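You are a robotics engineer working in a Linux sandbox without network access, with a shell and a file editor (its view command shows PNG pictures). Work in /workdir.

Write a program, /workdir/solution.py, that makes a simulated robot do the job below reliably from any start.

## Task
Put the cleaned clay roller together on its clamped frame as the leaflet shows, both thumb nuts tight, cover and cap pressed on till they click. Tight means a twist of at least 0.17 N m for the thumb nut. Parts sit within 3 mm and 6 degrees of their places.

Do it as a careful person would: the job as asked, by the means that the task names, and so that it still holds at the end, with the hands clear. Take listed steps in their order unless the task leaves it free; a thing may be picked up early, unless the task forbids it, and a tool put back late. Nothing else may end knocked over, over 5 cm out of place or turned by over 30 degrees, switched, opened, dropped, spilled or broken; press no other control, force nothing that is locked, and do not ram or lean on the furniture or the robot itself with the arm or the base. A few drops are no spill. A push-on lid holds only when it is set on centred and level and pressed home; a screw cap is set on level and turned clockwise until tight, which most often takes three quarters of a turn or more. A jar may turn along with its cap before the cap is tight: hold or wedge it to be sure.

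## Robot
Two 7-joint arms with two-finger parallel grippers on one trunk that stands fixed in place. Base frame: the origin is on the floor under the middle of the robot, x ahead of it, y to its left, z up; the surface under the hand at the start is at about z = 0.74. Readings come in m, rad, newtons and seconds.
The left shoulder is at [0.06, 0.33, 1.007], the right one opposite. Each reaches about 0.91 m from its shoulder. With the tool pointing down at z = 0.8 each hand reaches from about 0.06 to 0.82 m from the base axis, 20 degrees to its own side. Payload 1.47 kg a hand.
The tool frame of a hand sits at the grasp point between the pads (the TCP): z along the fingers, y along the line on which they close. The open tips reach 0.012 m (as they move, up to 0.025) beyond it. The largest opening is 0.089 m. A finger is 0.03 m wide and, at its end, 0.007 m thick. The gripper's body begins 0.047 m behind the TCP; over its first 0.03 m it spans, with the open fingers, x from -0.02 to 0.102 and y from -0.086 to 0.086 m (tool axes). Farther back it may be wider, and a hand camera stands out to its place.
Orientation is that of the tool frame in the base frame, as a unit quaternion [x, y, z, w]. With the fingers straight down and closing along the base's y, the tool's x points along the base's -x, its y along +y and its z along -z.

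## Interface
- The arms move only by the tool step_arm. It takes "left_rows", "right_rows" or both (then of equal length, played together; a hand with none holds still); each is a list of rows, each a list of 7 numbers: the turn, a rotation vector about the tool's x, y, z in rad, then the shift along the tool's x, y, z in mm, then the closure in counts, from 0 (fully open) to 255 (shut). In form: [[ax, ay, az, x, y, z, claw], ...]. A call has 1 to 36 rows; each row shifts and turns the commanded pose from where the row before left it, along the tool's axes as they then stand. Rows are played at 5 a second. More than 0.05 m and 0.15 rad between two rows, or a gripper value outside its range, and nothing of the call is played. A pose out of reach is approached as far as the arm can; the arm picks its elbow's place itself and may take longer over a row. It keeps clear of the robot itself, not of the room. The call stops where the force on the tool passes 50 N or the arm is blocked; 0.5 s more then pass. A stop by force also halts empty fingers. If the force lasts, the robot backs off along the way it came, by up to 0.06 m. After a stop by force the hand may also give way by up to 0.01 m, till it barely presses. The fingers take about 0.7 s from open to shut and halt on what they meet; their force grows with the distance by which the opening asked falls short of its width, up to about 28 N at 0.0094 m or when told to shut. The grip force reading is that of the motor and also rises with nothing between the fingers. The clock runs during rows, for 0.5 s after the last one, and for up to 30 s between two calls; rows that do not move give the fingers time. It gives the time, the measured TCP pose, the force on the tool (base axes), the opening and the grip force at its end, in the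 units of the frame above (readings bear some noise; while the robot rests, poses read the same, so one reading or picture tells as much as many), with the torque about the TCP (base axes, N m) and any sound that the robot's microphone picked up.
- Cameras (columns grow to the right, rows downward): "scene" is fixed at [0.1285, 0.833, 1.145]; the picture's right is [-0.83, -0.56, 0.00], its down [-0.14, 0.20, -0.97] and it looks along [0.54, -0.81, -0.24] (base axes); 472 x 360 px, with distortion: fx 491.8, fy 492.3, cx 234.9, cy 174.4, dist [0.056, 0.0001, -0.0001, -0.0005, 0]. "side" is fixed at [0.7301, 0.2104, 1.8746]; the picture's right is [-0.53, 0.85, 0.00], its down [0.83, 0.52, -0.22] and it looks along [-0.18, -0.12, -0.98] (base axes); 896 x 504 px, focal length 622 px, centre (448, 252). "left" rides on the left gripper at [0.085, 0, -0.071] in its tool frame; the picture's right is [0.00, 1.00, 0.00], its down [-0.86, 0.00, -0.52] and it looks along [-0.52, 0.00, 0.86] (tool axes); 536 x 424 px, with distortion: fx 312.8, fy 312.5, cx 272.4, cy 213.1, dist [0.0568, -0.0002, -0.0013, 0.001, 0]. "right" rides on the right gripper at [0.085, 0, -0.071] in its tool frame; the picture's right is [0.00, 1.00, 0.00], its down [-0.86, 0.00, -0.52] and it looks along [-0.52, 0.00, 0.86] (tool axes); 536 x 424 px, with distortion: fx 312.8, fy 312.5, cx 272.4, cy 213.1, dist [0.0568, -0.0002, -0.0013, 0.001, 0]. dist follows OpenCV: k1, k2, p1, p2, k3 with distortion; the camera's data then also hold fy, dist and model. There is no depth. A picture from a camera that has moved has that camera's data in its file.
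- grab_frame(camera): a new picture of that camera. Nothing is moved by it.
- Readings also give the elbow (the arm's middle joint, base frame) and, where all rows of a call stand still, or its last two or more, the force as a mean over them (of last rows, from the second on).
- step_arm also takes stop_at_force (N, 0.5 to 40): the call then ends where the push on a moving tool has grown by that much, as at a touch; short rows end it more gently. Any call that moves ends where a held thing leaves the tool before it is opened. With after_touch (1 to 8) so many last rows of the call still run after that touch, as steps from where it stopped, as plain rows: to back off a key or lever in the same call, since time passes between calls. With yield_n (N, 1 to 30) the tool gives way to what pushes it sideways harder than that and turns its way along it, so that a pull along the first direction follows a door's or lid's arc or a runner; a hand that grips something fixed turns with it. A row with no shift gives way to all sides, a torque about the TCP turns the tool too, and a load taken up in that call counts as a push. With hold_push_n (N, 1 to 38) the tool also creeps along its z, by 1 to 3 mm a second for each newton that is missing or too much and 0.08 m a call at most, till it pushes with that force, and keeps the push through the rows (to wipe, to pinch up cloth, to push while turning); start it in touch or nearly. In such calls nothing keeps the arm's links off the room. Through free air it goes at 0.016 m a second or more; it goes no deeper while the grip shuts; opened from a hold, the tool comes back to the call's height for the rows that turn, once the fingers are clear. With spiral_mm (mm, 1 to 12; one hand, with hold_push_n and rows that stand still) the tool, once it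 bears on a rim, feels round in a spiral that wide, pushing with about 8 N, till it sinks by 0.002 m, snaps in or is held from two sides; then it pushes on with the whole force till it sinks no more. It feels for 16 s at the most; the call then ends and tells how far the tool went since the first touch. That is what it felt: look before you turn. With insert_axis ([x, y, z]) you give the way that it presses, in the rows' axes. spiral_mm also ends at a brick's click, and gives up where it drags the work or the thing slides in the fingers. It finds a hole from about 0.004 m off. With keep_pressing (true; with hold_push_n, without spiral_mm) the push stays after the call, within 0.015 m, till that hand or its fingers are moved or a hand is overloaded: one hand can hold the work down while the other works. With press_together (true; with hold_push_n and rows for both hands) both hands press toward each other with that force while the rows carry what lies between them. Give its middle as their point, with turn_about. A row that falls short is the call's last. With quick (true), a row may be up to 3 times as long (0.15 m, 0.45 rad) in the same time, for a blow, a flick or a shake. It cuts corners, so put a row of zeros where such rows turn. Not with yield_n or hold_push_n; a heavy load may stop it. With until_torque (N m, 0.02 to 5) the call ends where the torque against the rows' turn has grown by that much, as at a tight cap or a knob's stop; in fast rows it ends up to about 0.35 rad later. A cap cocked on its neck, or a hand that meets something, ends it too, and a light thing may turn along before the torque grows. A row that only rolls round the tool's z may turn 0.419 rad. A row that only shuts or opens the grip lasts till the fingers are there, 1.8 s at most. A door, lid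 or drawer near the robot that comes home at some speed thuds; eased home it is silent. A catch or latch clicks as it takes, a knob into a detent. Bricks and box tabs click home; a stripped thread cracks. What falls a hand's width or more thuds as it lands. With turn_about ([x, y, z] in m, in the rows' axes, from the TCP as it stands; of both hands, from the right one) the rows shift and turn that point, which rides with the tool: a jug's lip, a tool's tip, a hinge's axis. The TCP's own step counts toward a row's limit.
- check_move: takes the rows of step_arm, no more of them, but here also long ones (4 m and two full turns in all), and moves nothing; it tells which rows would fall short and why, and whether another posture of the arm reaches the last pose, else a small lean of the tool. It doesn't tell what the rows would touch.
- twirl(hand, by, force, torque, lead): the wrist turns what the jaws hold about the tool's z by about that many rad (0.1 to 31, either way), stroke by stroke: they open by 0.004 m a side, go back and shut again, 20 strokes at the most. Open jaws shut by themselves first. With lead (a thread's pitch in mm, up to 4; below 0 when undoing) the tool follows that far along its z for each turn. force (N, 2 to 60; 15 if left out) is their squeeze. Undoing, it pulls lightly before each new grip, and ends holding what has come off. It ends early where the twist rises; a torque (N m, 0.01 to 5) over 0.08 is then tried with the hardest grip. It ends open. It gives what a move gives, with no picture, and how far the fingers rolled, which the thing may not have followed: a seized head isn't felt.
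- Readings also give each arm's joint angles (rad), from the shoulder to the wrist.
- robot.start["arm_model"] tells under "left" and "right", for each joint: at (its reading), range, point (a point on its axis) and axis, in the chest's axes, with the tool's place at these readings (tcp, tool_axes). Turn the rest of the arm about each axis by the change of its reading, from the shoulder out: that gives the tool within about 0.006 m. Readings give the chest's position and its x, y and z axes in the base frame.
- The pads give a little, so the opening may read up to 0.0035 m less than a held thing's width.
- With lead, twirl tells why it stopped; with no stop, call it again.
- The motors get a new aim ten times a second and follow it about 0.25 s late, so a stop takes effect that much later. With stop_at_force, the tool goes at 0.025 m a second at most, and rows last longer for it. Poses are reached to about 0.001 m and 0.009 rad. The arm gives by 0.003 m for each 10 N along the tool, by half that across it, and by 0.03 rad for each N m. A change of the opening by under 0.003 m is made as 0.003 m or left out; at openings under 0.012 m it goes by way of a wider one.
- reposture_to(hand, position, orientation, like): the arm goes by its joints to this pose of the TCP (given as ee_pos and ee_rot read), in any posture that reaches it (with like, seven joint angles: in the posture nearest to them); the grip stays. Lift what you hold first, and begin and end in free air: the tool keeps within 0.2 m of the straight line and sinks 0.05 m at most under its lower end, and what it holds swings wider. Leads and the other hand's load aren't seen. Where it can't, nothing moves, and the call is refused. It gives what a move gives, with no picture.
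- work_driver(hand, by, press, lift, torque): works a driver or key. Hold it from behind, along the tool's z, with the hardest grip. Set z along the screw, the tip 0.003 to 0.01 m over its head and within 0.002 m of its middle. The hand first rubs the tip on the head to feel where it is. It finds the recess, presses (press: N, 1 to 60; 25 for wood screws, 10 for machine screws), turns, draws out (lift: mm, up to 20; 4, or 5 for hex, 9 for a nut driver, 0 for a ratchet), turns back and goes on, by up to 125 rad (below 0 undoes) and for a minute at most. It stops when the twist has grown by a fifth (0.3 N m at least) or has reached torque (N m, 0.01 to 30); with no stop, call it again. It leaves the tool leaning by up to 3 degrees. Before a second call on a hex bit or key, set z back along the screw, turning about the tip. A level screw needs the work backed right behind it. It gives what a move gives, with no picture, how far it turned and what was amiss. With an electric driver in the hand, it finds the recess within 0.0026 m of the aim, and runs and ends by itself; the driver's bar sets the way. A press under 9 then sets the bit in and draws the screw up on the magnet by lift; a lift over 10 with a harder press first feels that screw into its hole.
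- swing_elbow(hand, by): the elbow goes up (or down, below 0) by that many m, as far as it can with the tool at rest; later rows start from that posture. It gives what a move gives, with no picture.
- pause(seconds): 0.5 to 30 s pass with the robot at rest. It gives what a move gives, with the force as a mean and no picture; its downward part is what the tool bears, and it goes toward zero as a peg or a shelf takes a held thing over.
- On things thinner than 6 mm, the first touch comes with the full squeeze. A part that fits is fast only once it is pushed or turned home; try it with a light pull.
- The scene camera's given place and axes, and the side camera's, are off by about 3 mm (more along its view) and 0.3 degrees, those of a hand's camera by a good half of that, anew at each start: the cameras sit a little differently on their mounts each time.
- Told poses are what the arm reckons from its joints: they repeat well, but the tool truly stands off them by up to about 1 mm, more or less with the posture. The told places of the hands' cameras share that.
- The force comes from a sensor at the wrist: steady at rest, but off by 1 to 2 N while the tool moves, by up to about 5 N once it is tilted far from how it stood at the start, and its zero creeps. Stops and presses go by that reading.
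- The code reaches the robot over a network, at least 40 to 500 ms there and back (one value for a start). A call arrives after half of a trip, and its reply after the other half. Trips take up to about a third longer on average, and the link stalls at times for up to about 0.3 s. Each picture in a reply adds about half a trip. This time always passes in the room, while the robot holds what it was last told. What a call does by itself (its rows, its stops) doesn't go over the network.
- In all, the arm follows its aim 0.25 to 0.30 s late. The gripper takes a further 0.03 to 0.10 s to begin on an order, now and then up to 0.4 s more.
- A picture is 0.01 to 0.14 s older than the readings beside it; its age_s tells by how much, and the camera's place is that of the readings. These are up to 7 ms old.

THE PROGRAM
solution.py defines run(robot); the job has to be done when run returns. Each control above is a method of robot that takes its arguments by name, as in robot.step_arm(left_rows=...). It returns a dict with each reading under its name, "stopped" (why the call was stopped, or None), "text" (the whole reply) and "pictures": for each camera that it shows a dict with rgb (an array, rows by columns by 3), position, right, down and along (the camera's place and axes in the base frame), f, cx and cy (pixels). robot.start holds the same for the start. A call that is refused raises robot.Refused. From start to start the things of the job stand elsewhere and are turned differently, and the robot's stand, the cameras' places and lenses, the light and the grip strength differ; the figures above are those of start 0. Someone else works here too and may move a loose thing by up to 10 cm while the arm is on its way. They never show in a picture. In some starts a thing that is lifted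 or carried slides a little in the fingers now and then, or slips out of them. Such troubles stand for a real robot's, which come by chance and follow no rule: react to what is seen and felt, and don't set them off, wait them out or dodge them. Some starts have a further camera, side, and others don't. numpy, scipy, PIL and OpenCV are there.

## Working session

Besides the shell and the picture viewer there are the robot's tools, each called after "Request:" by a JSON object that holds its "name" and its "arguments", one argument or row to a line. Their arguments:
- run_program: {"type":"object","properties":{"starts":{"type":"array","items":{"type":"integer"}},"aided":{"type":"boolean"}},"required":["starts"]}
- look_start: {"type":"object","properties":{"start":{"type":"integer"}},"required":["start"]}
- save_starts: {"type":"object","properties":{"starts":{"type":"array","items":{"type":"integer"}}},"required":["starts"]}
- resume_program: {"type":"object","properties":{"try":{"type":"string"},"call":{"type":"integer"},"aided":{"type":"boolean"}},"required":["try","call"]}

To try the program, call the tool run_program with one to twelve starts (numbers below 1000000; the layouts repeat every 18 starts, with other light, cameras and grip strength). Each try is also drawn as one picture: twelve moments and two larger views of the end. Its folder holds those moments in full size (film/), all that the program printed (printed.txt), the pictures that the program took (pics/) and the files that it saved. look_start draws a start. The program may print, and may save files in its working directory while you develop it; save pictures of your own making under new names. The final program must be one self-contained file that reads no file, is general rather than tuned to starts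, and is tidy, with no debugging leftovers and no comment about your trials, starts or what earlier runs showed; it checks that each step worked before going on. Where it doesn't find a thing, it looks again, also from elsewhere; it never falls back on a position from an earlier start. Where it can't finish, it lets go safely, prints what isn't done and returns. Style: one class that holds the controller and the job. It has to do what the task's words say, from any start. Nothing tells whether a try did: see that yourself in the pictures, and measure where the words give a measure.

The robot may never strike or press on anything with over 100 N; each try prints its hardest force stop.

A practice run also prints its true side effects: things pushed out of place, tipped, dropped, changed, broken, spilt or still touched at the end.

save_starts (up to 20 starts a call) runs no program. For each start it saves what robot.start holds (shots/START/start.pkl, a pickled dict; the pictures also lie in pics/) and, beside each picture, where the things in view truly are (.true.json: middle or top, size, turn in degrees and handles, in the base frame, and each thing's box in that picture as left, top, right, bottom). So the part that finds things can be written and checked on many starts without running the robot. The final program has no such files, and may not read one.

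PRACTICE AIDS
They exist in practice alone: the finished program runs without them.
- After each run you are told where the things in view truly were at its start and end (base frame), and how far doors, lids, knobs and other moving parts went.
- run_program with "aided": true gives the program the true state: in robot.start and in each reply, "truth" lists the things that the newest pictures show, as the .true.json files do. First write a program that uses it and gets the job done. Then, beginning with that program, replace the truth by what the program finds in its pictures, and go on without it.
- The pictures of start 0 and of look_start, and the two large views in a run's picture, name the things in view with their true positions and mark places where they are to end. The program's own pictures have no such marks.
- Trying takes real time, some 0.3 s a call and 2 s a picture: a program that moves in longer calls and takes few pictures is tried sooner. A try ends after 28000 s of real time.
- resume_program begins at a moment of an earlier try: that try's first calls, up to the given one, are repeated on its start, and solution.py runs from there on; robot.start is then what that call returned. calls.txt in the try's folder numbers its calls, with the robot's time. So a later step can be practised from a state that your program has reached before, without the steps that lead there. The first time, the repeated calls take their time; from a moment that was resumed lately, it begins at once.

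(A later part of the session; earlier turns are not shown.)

```bash
cd /workdir && cat src/f_find* src/m_move*
```

```text
# ---------------------------------------------------------------- finding things

# Shades of each material: log(red / green), log(green / blue) and log(brightness), less the table's.
SHADES = {'table': [(0, 0, 0.05), (0, 0.02, -0.3)],
          'shade': [(0, 0, 0.05), (0, 0.02, -0.3), (0.03, 0.05, -0.7)],
          'paper': [(0.02, 0.1, 0.35), (0.03, 0.12, 0.1)],
          'wood': [(0.23, 0.37, -0.05), (0.14, 0.2, 0.1), (0.27, 0.4, -0.6)],
          'brass': [(-0.02, 0.17, 0.35), (0.05, 0.35, 0.3), (0.12, 0.55, 0.15), (0.24, 0.7, -0.2),
                    (0.2, 0.58, -0.5), (0.28, 0.8, -0.85), (0.35, 1, -1.3), (0.43, 1.05, -0.9), (0.52, 1.35, -0.7)],
          'ivory': [(0, 0.09, 0.4), (0.03, 0.15, 0.15), (0.07, 0.2, -0.3), (0.1, 0.2, -0.7)],
          'brown': [(0.26, 0.28, -0.3), (0.3, 0.34, -0.8), (0.3, 0.36, -1.3)],
          'pink': [(0.67, -0.35, 0.05), (0.48, -0.25, 0.1), (0.38, -0.21, 0.12), (0.65, -0.3, -0.6),
                   (0.77, -0.33, -0.35), (0.85, -0.32, -0.8), (0.85, -0.3, -1.15)],
          'green': [(-0.32, 0.1, -0.15), (-0.2, 0.05, 0.1), (-0.28, 0.1, -0.7)],
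          'black': [(0.02, 0, -0.8), (0.06, 0.06, -1.3), (0.1, 0.1, -1.8), (0.18, 0.22, -1.4)],
          'steel': [(0, 0, 0.4), (0, 0.02, -0.15), (0.06, 0.1, -0.57), (0.26, 0.4, -0.45)]}
SHADE_SPREAD = np.array([0.09, 0.14, 0.3], np.float32)
DOUBTFUL, LIKELY, SURE = 0.22, 0.3, 0.45  # credits of a sighting
SURVEY = [(540, 590), (430, 400), (640, 400), (640, 130), (430, 130),
          (430, -140), (640, -140), (640, -410), (430, -410), (540, -600)]
LOOKOUTS = list(itertools.product((420, 660), (520, 270, 20, -230, -480, -700)))
MAP_CORNER, MAP_CELL, MAP_SHAPE = (100, -900), 3, (330, 600)
LEDGES = 0.0, 11.5, 20.3, 29.5, 150.0  # the table, the frame's foot, the parts board, the cheek, the side plate


def shades_of(rgb):
    red, green, blue = np.moveaxis(np.log(rgb + 6), -1, 0)
    return np.stack([red - green, green - blue, (red + green + blue) / 3], -1)


def commonest_shade(shades, guess):
    """The centre of the cluster of shades that lies nearest to the guess."""
    for width in (0.1, 0.07, 0.05, 0.04, 0.04):
        weights = np.exp(-np.sum(((shades - guess) / (width, width, 0.5)) ** 2, 1))
        guess = (weights @ shades + 20 * guess) / (weights.sum() + 20)
    return guess


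def likeness(shot, pixels, material):
    """How much (0 to 1) the picture looks like that material at these pixels."""
    shades = (shades_of(sample(shot.rgb, pixels)) - shot.grey)[..., None, :]
    return np.exp(-0.5 * np.min(np.sum(((shades - SHADES[material]) / SHADE_SPREAD) ** 2, -1), -1))


def pixel_grid(shot, spacing):
    height, width = shot.rgb.shape[:2]
    return np.mgrid[4:width - 4:spacing, 4:height - 4:spacing].reshape(2, -1).T


def colour_match(model, pose, shots, others=()):
    """The share of the model's surface in view that has its colour in the pictures."""
    matches = [[]]
    for shot in shots:
        points, colours = in_sight(facing_skin, model, pose, shot, others)
        pixels = project(shot, apply(pose, points))
        matches += [likeness(shot, pixels[colours == colour], colour) for colour in set(colours)]
    matches = np.concatenate(matches)
    return matches.sum() / (len(matches) + 10)


def resting(model, stance):
    """The model's pose when it rests on the table in this stance, its centre over the origin."""
    pose = turn(X, stance[0]) @ turn(Z, stance[1]) @ shift(*-model.centre)
    return shift(z=TABLE - (apply(pose, model.cloud)[:, 2].min() if stance[0] else -model.centre[2])) @ pose


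@functools.cache
def tipped(model, stance):
    """The stance with as much more tilt as still lets the part fall back into it."""
    heights = [apply(resting(model, (stance[0] + extra, stance[1])), model.skin.mean(0))[2]
               for extra in range(10, 90, 5)]
    return stance[0] + 0.45 * (10 + 5 * np.argmax(np.diff(heights) < 0)), stance[1]


def cells(points):
    """Indices of these points in a map of the table."""
    return tuple(np.clip((points[..., k] - MAP_CORNER[k]) // MAP_CELL, 0, MAP_SHAPE[k] - 1).astype(int)
                 for k in (0, 1))


def height_map(things):
    heights = np.zeros(MAP_SHAPE, np.float32)
    for model, pose in things:
        points = apply(pose, model.cloud)
        np.maximum.at(heights, cells(points), points[:, 2] - TABLE)
    return cv2.morphologyEx(heights, cv2.MORPH_CLOSE, np.ones((3, 3)))


def ledges(others):
    """Heights over the table at which a thing may stand, each with a map of where it can."""
    heights = height_map([other for other in others if other[0] in (FRAME, BOARD, PLATE)])
    return [(level, cv2.dilate(np.uint8(np.abs(heights - level) < 3), np.ones((7, 7))) > 0) for level in LEDGES]


def edge_match(shot, view, grain, points, directions):
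    """How well (0 to 1) edges at these points agree with the gradients of a blurred view."""
    pixels, normals = picture_normals(shot, points, directions)
    contrast = grain * edge_strength(view, pixels, normals) / sample(view.level, pixels)[..., 0]
    return contrast / (contrast + 0.03)


def grain_of(model, shot, centre):
    """The blur (pixels) at which the model still shows its shape."""
    return max(model.radius * shot.lens[0, 0] / np.linalg.norm(shot.pose[:3, 3] - centre) / 13, 1)


def sweep(model, stance, shot, floors, others):
    """Tries a resting pose at every heading on all that has its colour; gives the best (score, pose) pairs."""
    eye = apply(inverse(stance), (0, 0, TABLE + 370))
    edges, directions, _ = facing_edges(model, eye)
    skin, colours = facing_skin(model, eye, 600)
    inland = np.linalg.norm(skin[:, None] - edges, axis=2).min(1) * (colours == model.colour)
    anchor = apply(stance, skin[np.argmax(inland)])
    grain = grain_of(model, shot, on_level(shot, shot.lens[:2, 2], TABLE)[0])
    view = gradients(shot.rgb, grain)
    pixels = pixel_grid(shot, 1.3 * grain)
    pixels = pixels[likeness(shot, pixels, model.colour) > np.maximum(likeness(shot, pixels, 'table'), 0.25)]
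    if not len(pixels):
        return []
    parts = [other for other in others if other[0].bands]
    spots = [on_level(shot, pixels, anchor[2] + level) for level, _ in floors]
    unclaimed = visible(shot, on_level(shot, pixels, TABLE), parts)
    spots = np.concatenate([points[where[cells(points)] & unclaimed] for points, (_, where) in zip(spots, floors)])
    spots = spots[visible(shot, spots, others)]
    period = model.symmetry if abs(stance[2, 2]) > 0.9 else 360
    spins = [turn(Z, yaw) @ shift(*-anchor) @ stance for yaw in np.arange(0, period or 1, 7.5)]
    spot, spin = np.indices((len(spots), len(spins))).reshape(2, -1)
    scores, random = np.zeros(len(spot)), np.random.default_rng(0)

    def placed(points):
        return np.array([apply(pose, points) for pose in spins])[spin] + spots[spot, None]

    for samples, kept in ((6, 12000), (14, 2000), (40, 300), (100, 300)):
        picked = random.integers(len(edges), size=samples)
        points = placed(edges[picked])
        scores += edge_match(shot, view, grain, points, placed(edges[picked] + directions[picked]) - points).sum(1)
        picked = random.integers(len(skin), size=samples // 2)
        for colour in set(colours[picked]):
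            scores += likeness(shot, project(shot, placed(skin[picked][colours[picked] == colour])), colour).sum(1)
        best = np.argsort(-scores)[:kept]
        scores, spot, spin = scores[best], spot[best], spin[best]
    return distinct(model, [(score / 240, shift(*spots[i]) @ spins[k]) for score, i, k in zip(scores, spot, spin)], 4)


def best_of(scored):
    return max(scored, key=lambda pair: pair[0], default=(0.0, None))


def distinct(model, scored, count):
    """The best of these (score, pose) pairs that differ from one another."""
    chosen = []
    for score, pose in sorted(scored, key=lambda pair: -pair[0]):
        marks = apply(pose, model.centre + model.radius * np.array([0 * Z, Z, X * (model.symmetry == 360)]))
        if all(np.linalg.norm(marks - other, axis=1).max() > 0.35 * model.radius for *_, other in chosen):
            chosen.append((score, pose, marks))
            if len(chosen) == count:
                break
    return [(score, pose) for score, pose, _ in chosen]


def polish(model, pose, shots, reach, others=(), axes=np.eye(3), pivot=None):
    """Searches for a better pose within that reach (along and about the axes), in ever finer rounds."""
    basis, random = np.kron(np.eye(2), axes) * np.array(reach, float), np.random.default_rng(0)
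    centre = apply(pose, model.centre if pivot is None else pivot)
    views = []
    for shot in shots:
        points, directions, _ = in_sight(facing_edges, model, pose, shot, others)
        skin, colours = in_sight(facing_skin, model, pose, shot, others)
        if len(points) > 15:
            picked, grain = random.integers(len(points), size=70), min(grain_of(model, shot, centre), 3)
            views.append((shot, gradients(shot.rgb, grain), grain, apply(pose, points[picked]),
                          directions[picked] @ pose[:3, :3].T, apply(pose, skin[colours == model.colour][:25])))
    states = random.uniform(-1, 1, (700, 6))
    for scatter in (0.2, 0.1, 0.05, 0.0):
        twists = states @ basis.T
        spins, scores = Rotation.from_rotvec(np.radians(twists[:, 3:])).as_matrix(), np.zeros(len(states))

        def moved(points):
            return (points - centre) @ spins.transpose(0, 2, 1) + (centre + twists[:, None, :3])

        for shot, view, grain, points, directions, skin in views:
            scores += edge_match(shot, view, grain, moved(points), directions).sum(1)
            scores += likeness(shot, project(shot, moved(skin)), model.colour).sum(1)
        best = states[np.argsort(-scores)[:12]]
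        states = np.clip(np.r_[best, np.repeat(best, 16, 0) + random.normal(0, scatter, (192, 6))], -1, 1)
    return nudged(pose, basis @ best[0], centre) if views else pose


def credit(model, pose, shots, support, others):
    """How sure (0 to 1) it is that the model stands at this pose, by its edges and its colours."""
    return support * np.sqrt(colour_match(model, pose, shots, others))


def neighbours(model, pose, others):
    centre = apply(pose, model.centre)
    return [(other, place) for other, place in others
            if np.linalg.norm(apply(place, other.centre) - centre) < other.radius + model.radius + 90]


def plausible(model, pose, shots, others):
    """Whether the model would stand clear of the other things, with bare table or one of them around it."""
    others, points = neighbours(model, pose, others), apply(pose, model.coarse)
    centre = apply(pose, model.centre)
    core, rim = points - 3 * unit(points - centre), points + 9 * unit((points - centre) * (1, 1, 0))
    for other, place in others:
        if (inside(other.solids, apply(inverse(place), core)).mean() > 0.25
                or other.bands and model.bands and np.linalg.norm(apply(place, other.centre) - centre) < 15):
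            return False
    parts = [other for other in others if other[0].bands and model.bands]
    if not any(visible(shot, on_level(shot, project(shot, centre), TABLE + 1), parts) for shot in shots) and parts:
        return False
    rim[:, 2] = TABLE + 0.5
    around = [likeness(shot, project(shot, rim[visible(shot, rim, [(model, pose), *others])]), 'shade')
              for shot in shots]
    return model in (FRAME, PLATE) or np.mean(np.concatenate([np.ones(8), *around]) > 0.3) > 0.6


def grounded(model, pose, eye):
    """The pose moved along the line of sight until the model's lowest point is on the nearest ledge."""
    gaps = apply(pose, model.cloud)[:, 2].min() - TABLE - np.array(LEDGES)
    ray = apply(pose, model.centre) - eye
    return shift(*-ray / ray[2] * np.clip(min(gaps, key=abs), -6, 6)) @ pose


def examine(model, pose, shots, others, reach):
    """Settles a pose that may be off by that reach, or turned to a like heading. Gives (credit, pose)."""
    near = neighbours(model, pose, others)
    seeing = [shot for shot in shots if in_view(shot, apply(pose, model.coarse)).mean() > 0.3]
    if not seeing:
        return 0.0, pose
    level = abs(pose[2, 2]) > 0.9
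    spin = 10 if model.symmetry or not level else 0
    starts = [(pose, 0.25, 0.2) if level else (pose, 0.4, 8)]
    if model is PLATE:
        starts = [(shift(*pose[:2, 3], TABLE) @ turn(Z, heading(pose)), 0.25, 0.2), (pose, 3, 12)]
    results = []
    for start, lift, tipping in starts:
        if reach:
            start = polish(model, start, seeing, (reach, reach, 4 * (lift - 0.25), tipping, tipping, spin), near)
        for yaw in model.twins if reach else (0,):
            twin = start @ shift(*model.centre) @ turn(Z, yaw) @ shift(*-model.centre)
            for _ in range(1 if level else 2):
                twin = twin if level else grounded(model, twin, seeing[-1].pose[:3, 3])
                twin, support = fit(model, twin, seeing, (3, 3, lift, tipping / 2, tipping / 2, spin / 2), others=near)
            if not level and not model.symmetry:
                twin = twin @ turn(Z, np.degrees(np.arctan2(-twin[2, 0], twin[2, 1])))
            sunk = max(TABLE - apply(twin, model.cloud)[:, 2].min(), 0)
            odd = max(min(abs(lean(twin) - tilt) for tilt, _ in (UPRIGHT, *model.stances)) - 15, 0)
            results.append((credit(model, twin, seeing, support, near) * (1 - 0.02 * lift - 0.03 * sunk - 0.02 * odd),
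                            twin))
    return best_of(results)


def locate(model, shots, others, stances):
    """The likeliest places of such a thing as (credit, pose) pairs; what is partly out of view counts less."""
    floors = ledges(others)[:None if model.bands else 1]
    found = []
    for stance in stances:
        guesses = [guess for shot in shots for guess in sweep(model, resting(model, stance), shot, floors, others)]
        found += [examine(model, pose, shots, others, 13) for _, pose in distinct(model, guesses, 6)]
    return [(score * np.any([in_view(shot, apply(pose, model.coarse)) for shot in shots], 0).mean(), pose)
            for score, pose in found if plausible(model, pose, shots, others)]


def map_points(z):
    x, y = (np.indices(MAP_SHAPE) + 0.5) * MAP_CELL + np.reshape(MAP_CORNER, (2, 1, 1))
    return np.dstack([x, y, np.full(MAP_SHAPE, z)])


def material_maps(shots, z, materials):
    """For each material a map of its mean likeness at height z; 0 where no picture shows."""
    points = map_points(z).reshape(-1, 3)
    sums, counts = np.zeros((len(materials), len(points)), np.float32), np.zeros(len(points), np.float32)
    for shot in shots:
        seen = in_view(shot, points, 2)
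        sums[:, seen] += [likeness(shot, project(shot, points[seen]), material) for material in materials]
        counts += seen
    return (sums / np.maximum(counts, 1)).reshape(-1, *MAP_SHAPE)


def leaflet_pose(contrast, frame, shots):
    """Finds the leaflet by the line behind the frame where the table gives way to paper, then by its edges."""
    strip = np.array(list(itertools.product(range(-210, 211, 20), (-12, -7.5, -3, 3, 7.5, 12), [0])))
    spots = frame[:3, 3] + list(itertools.product(range(100, 400, 2), range(-200, 201, 10), [0]))
    yaws = np.arange(-114, -65, 2)
    scores = np.array([contrast[cells(spots[:, None] + apply(turn(Z, yaw), strip))] @ np.sign(strip[:, 1])
                       for yaw in yaws])
    yaw, spot = np.unravel_index(np.argmax(scores), scores.shape)
    pose = shift(*spots[spot]) @ turn(Z, yaws[yaw]) @ turn(X, 60)
    pose = fit(SHEET, pose, shots, (1, 8, 1, 0.2, 0.2, 2), (9, 6, 3, 2), pivot=np.zeros(3))[0]
    ends = np.array(list(itertools.product((-210, 210), range(10, 300, 10), [0])))

    def brighter_inside(pose):
        total = 0.0
        for shot in shots:
            seen = ends[in_view(shot, apply(pose, ends))]
            inner, outer = (shades_of(sample(shot.rgb, project(shot, apply(pose, seen * (scale, 1, 1)))))[:, 2]
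                            for scale in (0.985, 1.015))
            total += np.clip(inner - outer, -0.2, 0.2).sum()
        return total

    return max((pose @ shift(aside) for aside in range(-40, 41, 2)), key=brighter_inside)


# ---------------------------------------------------------------- the robot at work

class Setback(Exception):
    """A step didn't work out as planned."""


class RollerAssembly:
    """Moves the two arms, keeps track of the things on the table, and does the job."""

    def __init__(self, robot):
        self.robot = robot
        self.readings, self.clicks = dict(robot.start), 0
        self.things = [Record(model=model, pose=None, state='lost', views=[], decoys=[], misses=[])
                       for model in (FRAME, BOARD, *(step.model for step in LEAFLET))]
        self.frame, self.board = self.things[:2]
        self.frames = {}  # the frame's pose as each arm sees it
        self.clutter, self.bare = np.zeros((0, 3)), np.zeros(MAP_SHAPE, np.uint8)
        self.mishaps = []  # hands and poses of the tool that led to trouble in the present step
        self.claws = dict.fromkeys(HANDS, 0)
        self.loads = dict.fromkeys(HANDS)
        self.mounts = dict.fromkeys(HANDS, CAMERA_MOUNT)
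        self.greys = dict.fromkeys(HANDS, np.array([0.0, 0.0, 5.0]))
        self.shoulders, self.wrist_senses, self.camera_offsets, self.rests = {}, {}, {}, {}
        for hand, side in zip(HANDS, (1, -1)):
            arm = robot.start['arm_model'][hand]
            self.shoulders[hand] = 1000 * np.add(robot.start['chest position'], arm['point'][1])
            self.wrist_senses[hand] = np.sign(np.dot(arm['axis'][6], arm['tool_axes'][2]))
            self.camera_offsets[hand] = (told_camera(robot.start['pictures'][hand])
                                         - self.tool(hand) @ CAMERA_MOUNT)[:3, 3]
            self.rests[hand] = tool_at(self.shoulders[hand], np.array([430, side * 620, 1060]), -Z, 0)

    # ------------------------------------------------------------ readings and moves

    def call(self, control, **arguments):
        reply = getattr(self.robot, control)(**arguments)
        self.readings.update(reply)
        self.clicks += 'snap' in reply['text']
        return reply

    def tool(self, hand):
        pose = shift(*1000 * np.array(self.readings[hand + '_ee_pos']))
        pose[:3, :3] = Rotation.from_quat(self.readings[hand + '_ee_rot']).as_matrix()
        return pose

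    def opening(self, hand):
        return 1000 * self.readings[hand + '_opening']

    def mishap(self, hand, tool, reason):
        """Notes a pose for later plans to keep away from, and gives the setback to raise."""
        self.mishaps.append((hand, tool))
        return Setback(reason)

    def play(self, hand, poses, **options):
        """Leads the tool through these poses; the reply tells whether it was stopped."""
        rows = rows_along([self.tool(hand), *poses], self.claws[hand])
        for first in range(0, len(rows), 36):
            reply = self.call('step_arm', **{hand + '_rows': rows[first:first + 36]}, **options)
            if reply['stopped']:
                break
        return reply

    def glide(self, hand, goal, stride=25.0, **options):
        return self.play(hand, straight(self.tool(hand), goal, stride) + [goal] * 2, **options)

    def settle(self, hand, goal, tolerance=0.45):
        """Goes to a pose nearby, as exactly as the joints allow."""
        for _ in range(4):
            error = inverse(goal) @ self.tool(hand)
            if np.linalg.norm(error[:3, 3] * (1, 1, 0.6)) < tolerance and angle_between(error, np.eye(4)) < 0.3:
                return
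            if self.glide(hand, goal)['stopped']:
                raise self.mishap(hand, goal, 'the hand was stopped')
            tolerance += 0.1

    def rise(self, hand, by):
        return self.glide(hand, shift(z=by) @ self.tool(hand), stride=10)

    def lower(self, hand, height, force=7.0):
        """Goes slowly down to that height or to a touch, and gives the way that is left."""
        tool = self.tool(hand)
        self.glide(hand, shift(z=height - tool[2, 3]) @ tool, stride=5, stop_at_force=force)
        return self.tool(hand)[2, 3] - height

    def push(self, hand, force, poses=None, **options):
        """Presses straight down with that force, standing still or going through these poses."""
        tool = self.tool(hand)
        return self.play(hand, poses or [tool] * 10, hold_push_n=force,
                         insert_axis=[*map(float, -tool[2, :3])], **options)

    def set_opening(self, hand, opening):
        self.claws[hand] = int(np.clip(round((OPEN - opening) / 0.35), 0, 255))
        return self.call('step_arm', **{hand + '_rows': [[0] * 6 + [self.claws[hand]]]})

    def in_reach(self, hand, poses):
        """Asks the robot whether the arm can follow these poses from its present posture."""
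        picked = np.unique(np.linspace(0, len(poses) - 1, 36).round().astype(int))
        rows = rows_along([self.tool(hand), *(poses[k] for k in picked)], self.claws[hand])
        return 'fall short' not in self.robot.check_move(**{hand + '_rows': rows})['text']

    # ------------------------------------------------------------ paths

    def obstacles(self, *without, detail='cloud'):
        """Surface points of all that stands on the table."""
        points = np.concatenate([self.clutter] + [apply(pose, getattr(model, detail))
                                                  for model, pose in self.others(*without)])
        return points[points[:, 2] > TABLE + 1.5]

    def passable(self, hand, tool, cloud):
        """Whether the arm and its load have room to spare at this pose of the tool."""
        shoulder, load = self.shoulders[hand], self.loads[hand]
        if np.linalg.norm(wrist_of(shoulder, tool)[0] - shoulder) > ARM_LENGTH - 4:
            return False
        if load:
            pose, model = tool @ inverse(load.grasp), load.model
            gaps = box_gaps(np.array([[model.low, model.high]]), apply(inverse(pose), cloud))
            if gaps.min(initial=apply(pose, model.coarse)[:, 2].min() - TABLE) < 14:
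                return False
        return hand_room(tool, self.opening(hand), cloud, 7.5) is not None and arm_room(shoulder, tool, cloud) > 12

    def routes(self, hand, goal):
        """Clear ways to the goal, the lowest first: straight up, across in a bow, and straight down."""
        shoulder, start = self.shoulders[hand], self.tool(hand)
        joint = self.wrist_senses[hand] * np.degrees(self.readings[hand + '_joint angles'][6])
        cloud = self.obstacles(detail='coarse')
        ends = [[lifted for lifted in (shift(z=z) @ pose for z in (0, 15, 35, 70, 110, 150, 190, 240, 300))
                 if self.passable(hand, lifted, cloud)] for pose in (start, goal)]
        choices = itertools.product(*ends, (0, 50, 110, 180), (0, 0.2, 0.4))
        for a, b, rise, draw in sorted(choices, key=lambda c: c[0][2, 3] + c[1][2, 3] + 1.5 * c[2] + 400 * c[3]):
            twists = joint + wrapped(wrist_of(shoulder, a)[1] - joint), wrist_of(shoulder, b)[1]

            def across(share):
                position = a[:3, 3] + share * (b[:3, 3] - a[:3, 3])
                position += np.sin(np.pi * share) * (rise * Z + draw * (shoulder - position) * (1, 1, 0))
                axis = unit(a[:3, 2] + share * (b[:3, 2] - a[:3, 2]))
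                return tool_at(shoulder, position, axis, np.interp(share, (0, 1), twists))

            count = int((distance(a, b) + 2 * rise + 900 * draw + 2 * abs(twists[1] - twists[0])) / 14) + 3
            shares = sorted(np.linspace(0, 1, count)[1:-1], key=lambda share: (share * 61.8) % 1)
            if all(self.passable(hand, across(share), cloud) for share in shares):
                yield ((straight(start, a) if distance(start, a) else []) + eased(across)
                       + (straight(b, goal) if distance(b, goal) else []))

    def travel(self, hand, goal, then=()):
        """Goes to the goal round the obstacles, in a posture that also reaches the poses after it."""
        other = HANDS[hand == 'left']
        if goal is not self.rests[hand] and not self.loads[other]:
            self.withdraw(other)
        for remedy in (None, self.raise_elbow, self.start_afresh):
            if remedy:
                remedy(hand)
            for poses in itertools.islice(self.routes(hand, goal), 3):
                if self.in_reach(hand, [*poses, *then]):
                    if self.play(hand, poses + [goal] * 2)['stopped'] or distance(self.tool(hand), goal) > 12:
                        raise self.mishap(hand, goal, 'the arm was stopped on its way')
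                    return
        raise self.mishap(hand, goal, 'no way leads there')

    def withdraw(self, hand):
        if distance(self.tool(hand), self.rests[hand]) > 20:
            self.travel(hand, self.rests[hand])
            if abs(self.readings[hand + '_joint angles'][2]) > 0.7:
                self.start_afresh(hand)

    def raise_elbow(self, hand):
        with contextlib.suppress(self.robot.Refused):
            self.call('swing_elbow', hand=hand, by=0.2)

    def start_afresh(self, hand):
        """Takes the arm to its resting place and into a plain posture, far from its joints' ends."""
        rest = self.rests[hand]
        if distance(self.tool(hand), rest) > 20:
            poses = next(self.routes(hand, rest), [])
            while len(poses) > 1 and not self.in_reach(hand, poses):
                poses = poses[:int(0.8 * len(poses))]
            self.play(hand, poses or [self.tool(hand)])
            self.glide(hand, shift(z=max(rest[2, 3] - self.tool(hand)[2, 3], 0)) @ self.tool(hand))
        with contextlib.suppress(self.robot.Refused):
            self.call('reposture_to', hand=hand, position=list(rest[:3, 3] / 1000),
                      orientation=list(Rotation.from_matrix(rest[:3, :3]).as_quat()),
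                      like=[-0.65, 0.0, 0.0, 1.7, 0.0, 1.4, 0.0])
```

```bash
cd /workdir && cat src/n_look* src/o_plan* 
```

```text
    # ------------------------------------------------------------ looking

    def snap(self, hand):
        picture = self.robot.grab_frame(camera=hand)['pictures'][hand]
        tool = shift(*-self.camera_offsets[hand]) @ told_camera(picture) @ inverse(CAMERA_MOUNT)
        return self.develop(hand, make_shot(picture, tool, self.opening(hand)))

    def develop(self, hand, shot):
        """Gives a picture its camera's true pose, and the shade that the table has in it."""
        shot.hand, shot.pose = hand, shot.tool @ self.mounts[hand]
        shot.grey = commonest_shade(shades_of(sample(shot.rgb, pixel_grid(shot, 6))), self.greys[hand])
        return shot

    def overview(self, x, y):
        """A picture from high above this spot, or as near to it as an arm gets."""
        hand = HANDS[int(y < 0)]
        shoulder, camera = self.shoulders[hand], downward(90 if hand == 'left' else -90) @ turn(Z, 90)
        tool = shift(max(x, 400), y, TABLE + 370) @ camera @ inverse(CAMERA_MOUNT)
        while np.linalg.norm(wrist_of(shoulder, tool)[0] - shoulder) > ARM_LENGTH - 15:
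            tool = shift(*10 * unit((shoulder - tool[:3, 3]) * (1, 1, 0))) @ tool
        self.travel(hand, tool)
        return self.snap(hand)

    def tune_camera(self, hand, shots):
        self.mounts[hand] = calibrate(shots)
        middle = map_points(TABLE)[57:200:2, 200:400:2].reshape(-1, 3)
        shades = np.concatenate([shades_of(sample(shot.rgb, project(shot, middle[in_view(shot, middle)])))
                                 for shot in shots])
        self.greys[hand] = commonest_shade(shades, np.median(shades, 0))
        for shot in shots:
            self.develop(hand, shot)

    def others(self, *without):
        """Model and pose of all else whose place is known."""
        return [(thing.model, thing.pose) for thing in self.things
                if thing not in without and thing.state not in ('held', 'lost')]

    def recognise(self, thing, shots):
        """Looks for a thing in these pictures: in its slots, upright, and then in any stance."""
        model, others = thing.model, self.others(thing)
        slots = [self.board.pose @ turn(Z, yaw) @ shift(*slot) for slot in SLOTS.get(model, ())
                 for yaw in (0, 180) if self.board.state != 'lost']
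        slots = [slot for slot in slots if all(np.hypot(*(slot - pose)[:2, 3]) > 8 for _, pose in others)]
        for stances in (None, model.stances[:1], model.stances[1:]):
            found = ([examine(model, slot, shots, others, 0) for slot in slots] if stances is None
                     else locate(model, shots, others, stances))
            score, pose = best_of((score - 0.13 * self.doubts(thing, pose), pose) for score, pose in found)
            if score > LIKELY:
                thing.pose, thing.state = pose, 'loose'
                thing.views = [shot for shot in shots if in_view(shot, apply(pose, model.coarse)).all()]
                return True
        return False

    @staticmethod
    def doubts(thing, pose):
        """How often a closer look has failed to find the thing at this pose."""
        return sum(np.linalg.norm(apply(pose, thing.model.centre) - decoy) < 12 for decoy in thing.decoys)

    def follow_board(self, shots):
        """Sees whether the parts board has been moved, along with all that stands on it."""
        board, before = self.board, self.board.pose
        riders = [thing for thing in self.things if thing.state == 'loose' and thing.model in SLOTS
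                  and before is not None and inside(BOARD.solids, apply(inverse(before), thing.pose[:3, 3] - 2 * Z))]
        for thing in riders:
            thing.state = 'lost'
        if self.recognise(board, shots) and riders:
            board.pose = min(board.pose, board.pose @ turn(Z, 180), key=lambda pose: angle_between(pose, before))
        for thing in riders:
            thing.pose, thing.state = board.pose @ inverse(before) @ thing.pose, 'loose'

    def search(self, thing):
        """Looks for a thing anew, first where it was last and then all over the table."""
        spots = LOOKOUTS
        if thing.pose is not None:
            last = thing.pose[:2, 3]
            spots = [last, last + (0, 70), *sorted(spots, key=lambda spot: np.linalg.norm(spot - last))]
        shots = []
        for spot in spots:
            with contextlib.suppress(Setback):
                shots = [*shots[-1:], self.overview(*spot)]
            if thing.model in SLOTS:
                self.follow_board(shots)
            if self.recognise(thing, shots):
                return
        thing.decoys.clear()
        raise Setback(f'the {thing.model.name} is nowhere to be seen')

    def survey(self):
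        """Looks the table over, and finds the frame, the parts and what stands in the way."""
        for hand in HANDS:
            self.start_afresh(hand)
        shots = [self.overview(*spot) for spot in SURVEY]
        for hand in HANDS:
            self.tune_camera(hand, [shot for shot in shots if shot.hand == hand])
        self.take_stock(shots)
        for thing in self.things:
            if thing.state == 'lost':
                with contextlib.suppress(Setback):
                    self.search(thing)

    def take_stock(self, shots):
        if not self.recognise(self.frame, shots):
            self.search(self.frame)
        self.frame.state = 'fixed'
        for hand in HANDS:
            self.frames[hand] = fit(FRAME, self.frame.pose, [shot for shot in shots if shot.hand == hand],
                                    (2, 2, 1, 0.1, 0.1, 0.5))[0]
        table, paper, wood = material_maps(shots, TABLE + 2, ('table', 'paper', 'wood'))
        scene = make_shot(self.robot.start['pictures']['scene'], shift(z=-1000), OPEN)
        scene.pose = told_camera(self.robot.start['pictures']['scene'])
        self.things.append(Record(model=SHEET, pose=leaflet_pose(paper - table, self.frame.pose, [*shots, scene]),
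                                  state='fixed'))
        for thing in sorted(self.things, key=lambda thing: -thing.model.radius):
            if thing.state == 'lost':
                self.recognise(thing, shots)
        self.bare = cv2.medianBlur(np.uint8(table > 0.55), 5)
        known = cv2.dilate(np.uint8(height_map(self.others()) > 2), np.ones((7, 7)))
        inland = cv2.morphologyEx(self.bare, cv2.MORPH_CLOSE, np.ones((41, 41)))
        wooden = map_points(TABLE)[cv2.medianBlur(np.uint8(wood > 0.6), 3) * inland > known]
        self.clutter = np.concatenate([wooden + z * Z for z in (4, 8, 12)])

    # ------------------------------------------------------------ planning

    def station(self, part, pose, lift, coming=(), final=False):
        """A place to take or put the part, with the costs (hands by headings) of each hold there."""
        cloud = np.concatenate([self.obstacles(part), *(apply(self.frame.pose @ step.seat, step.model.cloud)
                                                        for step in coming)])
        cloud = cloud[np.linalg.norm(cloud[:, :2] - pose[:2, 3], axis=1) < 330]
        shoulders = [self.shoulders[hand] for hand in HANDS]

        @functools.cache
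        def costs(hold):
            tools = pose @ hold.grasps
            table = np.tile(tilt_cost(tools), (2, 1))
            for hand, tool in self.mishaps:
                if np.hypot(*(tool - pose)[:2, 3]) < 90:
                    table[HANDS.index(hand)] += EASY * np.exp(-2 * np.sum((tools - tool)[:, :3, :3] ** 2, (1, 2)))
            for tool, column in zip(tools, table.T):
                if column.min() < np.inf:
                    column += [max(strain(shoulder, shift(z=z) @ tool) for z in (0, lift)) for shoulder in shoulders]
                if column.min() < np.inf:
                    gaps = hand_room(tool, hold.width + SLACK, cloud, 1.2)
                    column += np.inf if gaps is None else np.sum(4 / gaps - 0.5)
                if column.min() < np.inf:
                    column[[arm_room(shoulder, tool, cloud) < 15 for shoulder in shoulders]] = np.inf
            return table

        return Record(pose=pose, costs=costs, final=final)

    def free_spots(self, part):
        """A few roomy spots on the bare table, near the middle of both arms' reach."""
        free = np.uint8(self.bare & (height_map(self.others(part)) < 1))
        room = MAP_CELL * cv2.distanceTransform(free, cv2.DIST_L2, 3) - part.model.radius
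        points = map_points(0).reshape(-1, 3)[room.ravel() > 15]
        merits = np.minimum(room[room > 15], 70) - 0.15 * np.linalg.norm(points - (430, 0, 0), axis=1)
        spots = []
        while len(points) and len(spots) < 3:
            spots.append(points[np.argmax(merits)])
            apart = np.linalg.norm(points - spots[-1], axis=1) > 130
            points, merits = points[apart], merits[apart]
        return spots

    def stopovers(self, part):
        """Poses on the table, no further from upright than the part is now: as set down, and once at rest."""
        model, tilt = part.model, lean(part.pose)
        for spot, stance in itertools.product(self.free_spots(part), sorted(model.stances)):
            if stance[0] < tilt + 40:
                for yaw in range(0, 360 if stance[0] or tilt > 45 else model.symmetry or 1, 45):
                    yield [shift(*spot) @ turn(Z, yaw) @ resting(model, way)
                           for way in (tipped(model, stance) if stance[0] < tilt - 45 else stance, stance)]

    def plan(self, part, step, direct=True):
        """The next leg of the part's way: to its seat or, if that is awkward, to a stopover."""
        model = part.model
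        seating = [hold for hold in holds(model) if hold.skew <= step.skew]
        source = self.station(part, part.pose, HOVER)
        seat = self.station(part, self.frame.pose @ step.seat, step.entry + 20, final=True)
        best = best_leg(model, seating if direct else [], source, seat)
        least = best.cost - EASY / 2
        for down, rest in self.stopovers(part) if best.cost > EASY else ():
            leg = best_leg(model, holds(model), source, self.station(part, down, HOVER))
            if leg.cost < least:
                onward = best_leg(model, seating, self.station(part, rest, HOVER), seat)
                if leg.cost + min(onward.cost, 100 + lean(rest)) < least:
                    best, least, leg.rest = leg, leg.cost + min(onward.cost, 100 + lean(rest)), rest
                if max(leg.cost, onward.cost) < EASY:
                    break
        if best.cost == np.inf:
            raise Setback(f'the {model.name} is out of reach')
        return best

    def gets_walled_in(self, part, step):
        """Whether the part will be hard to reach once the steps before its own are done."""
        now, later = (best_leg(part.model, holds(part.model), station, station).cost
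                      for station in (self.station(part, part.pose, HOVER, coming)
                                      for coming in ((), LEAFLET[:LEAFLET.index(step)])))
        return later > now + 2 * EASY
```

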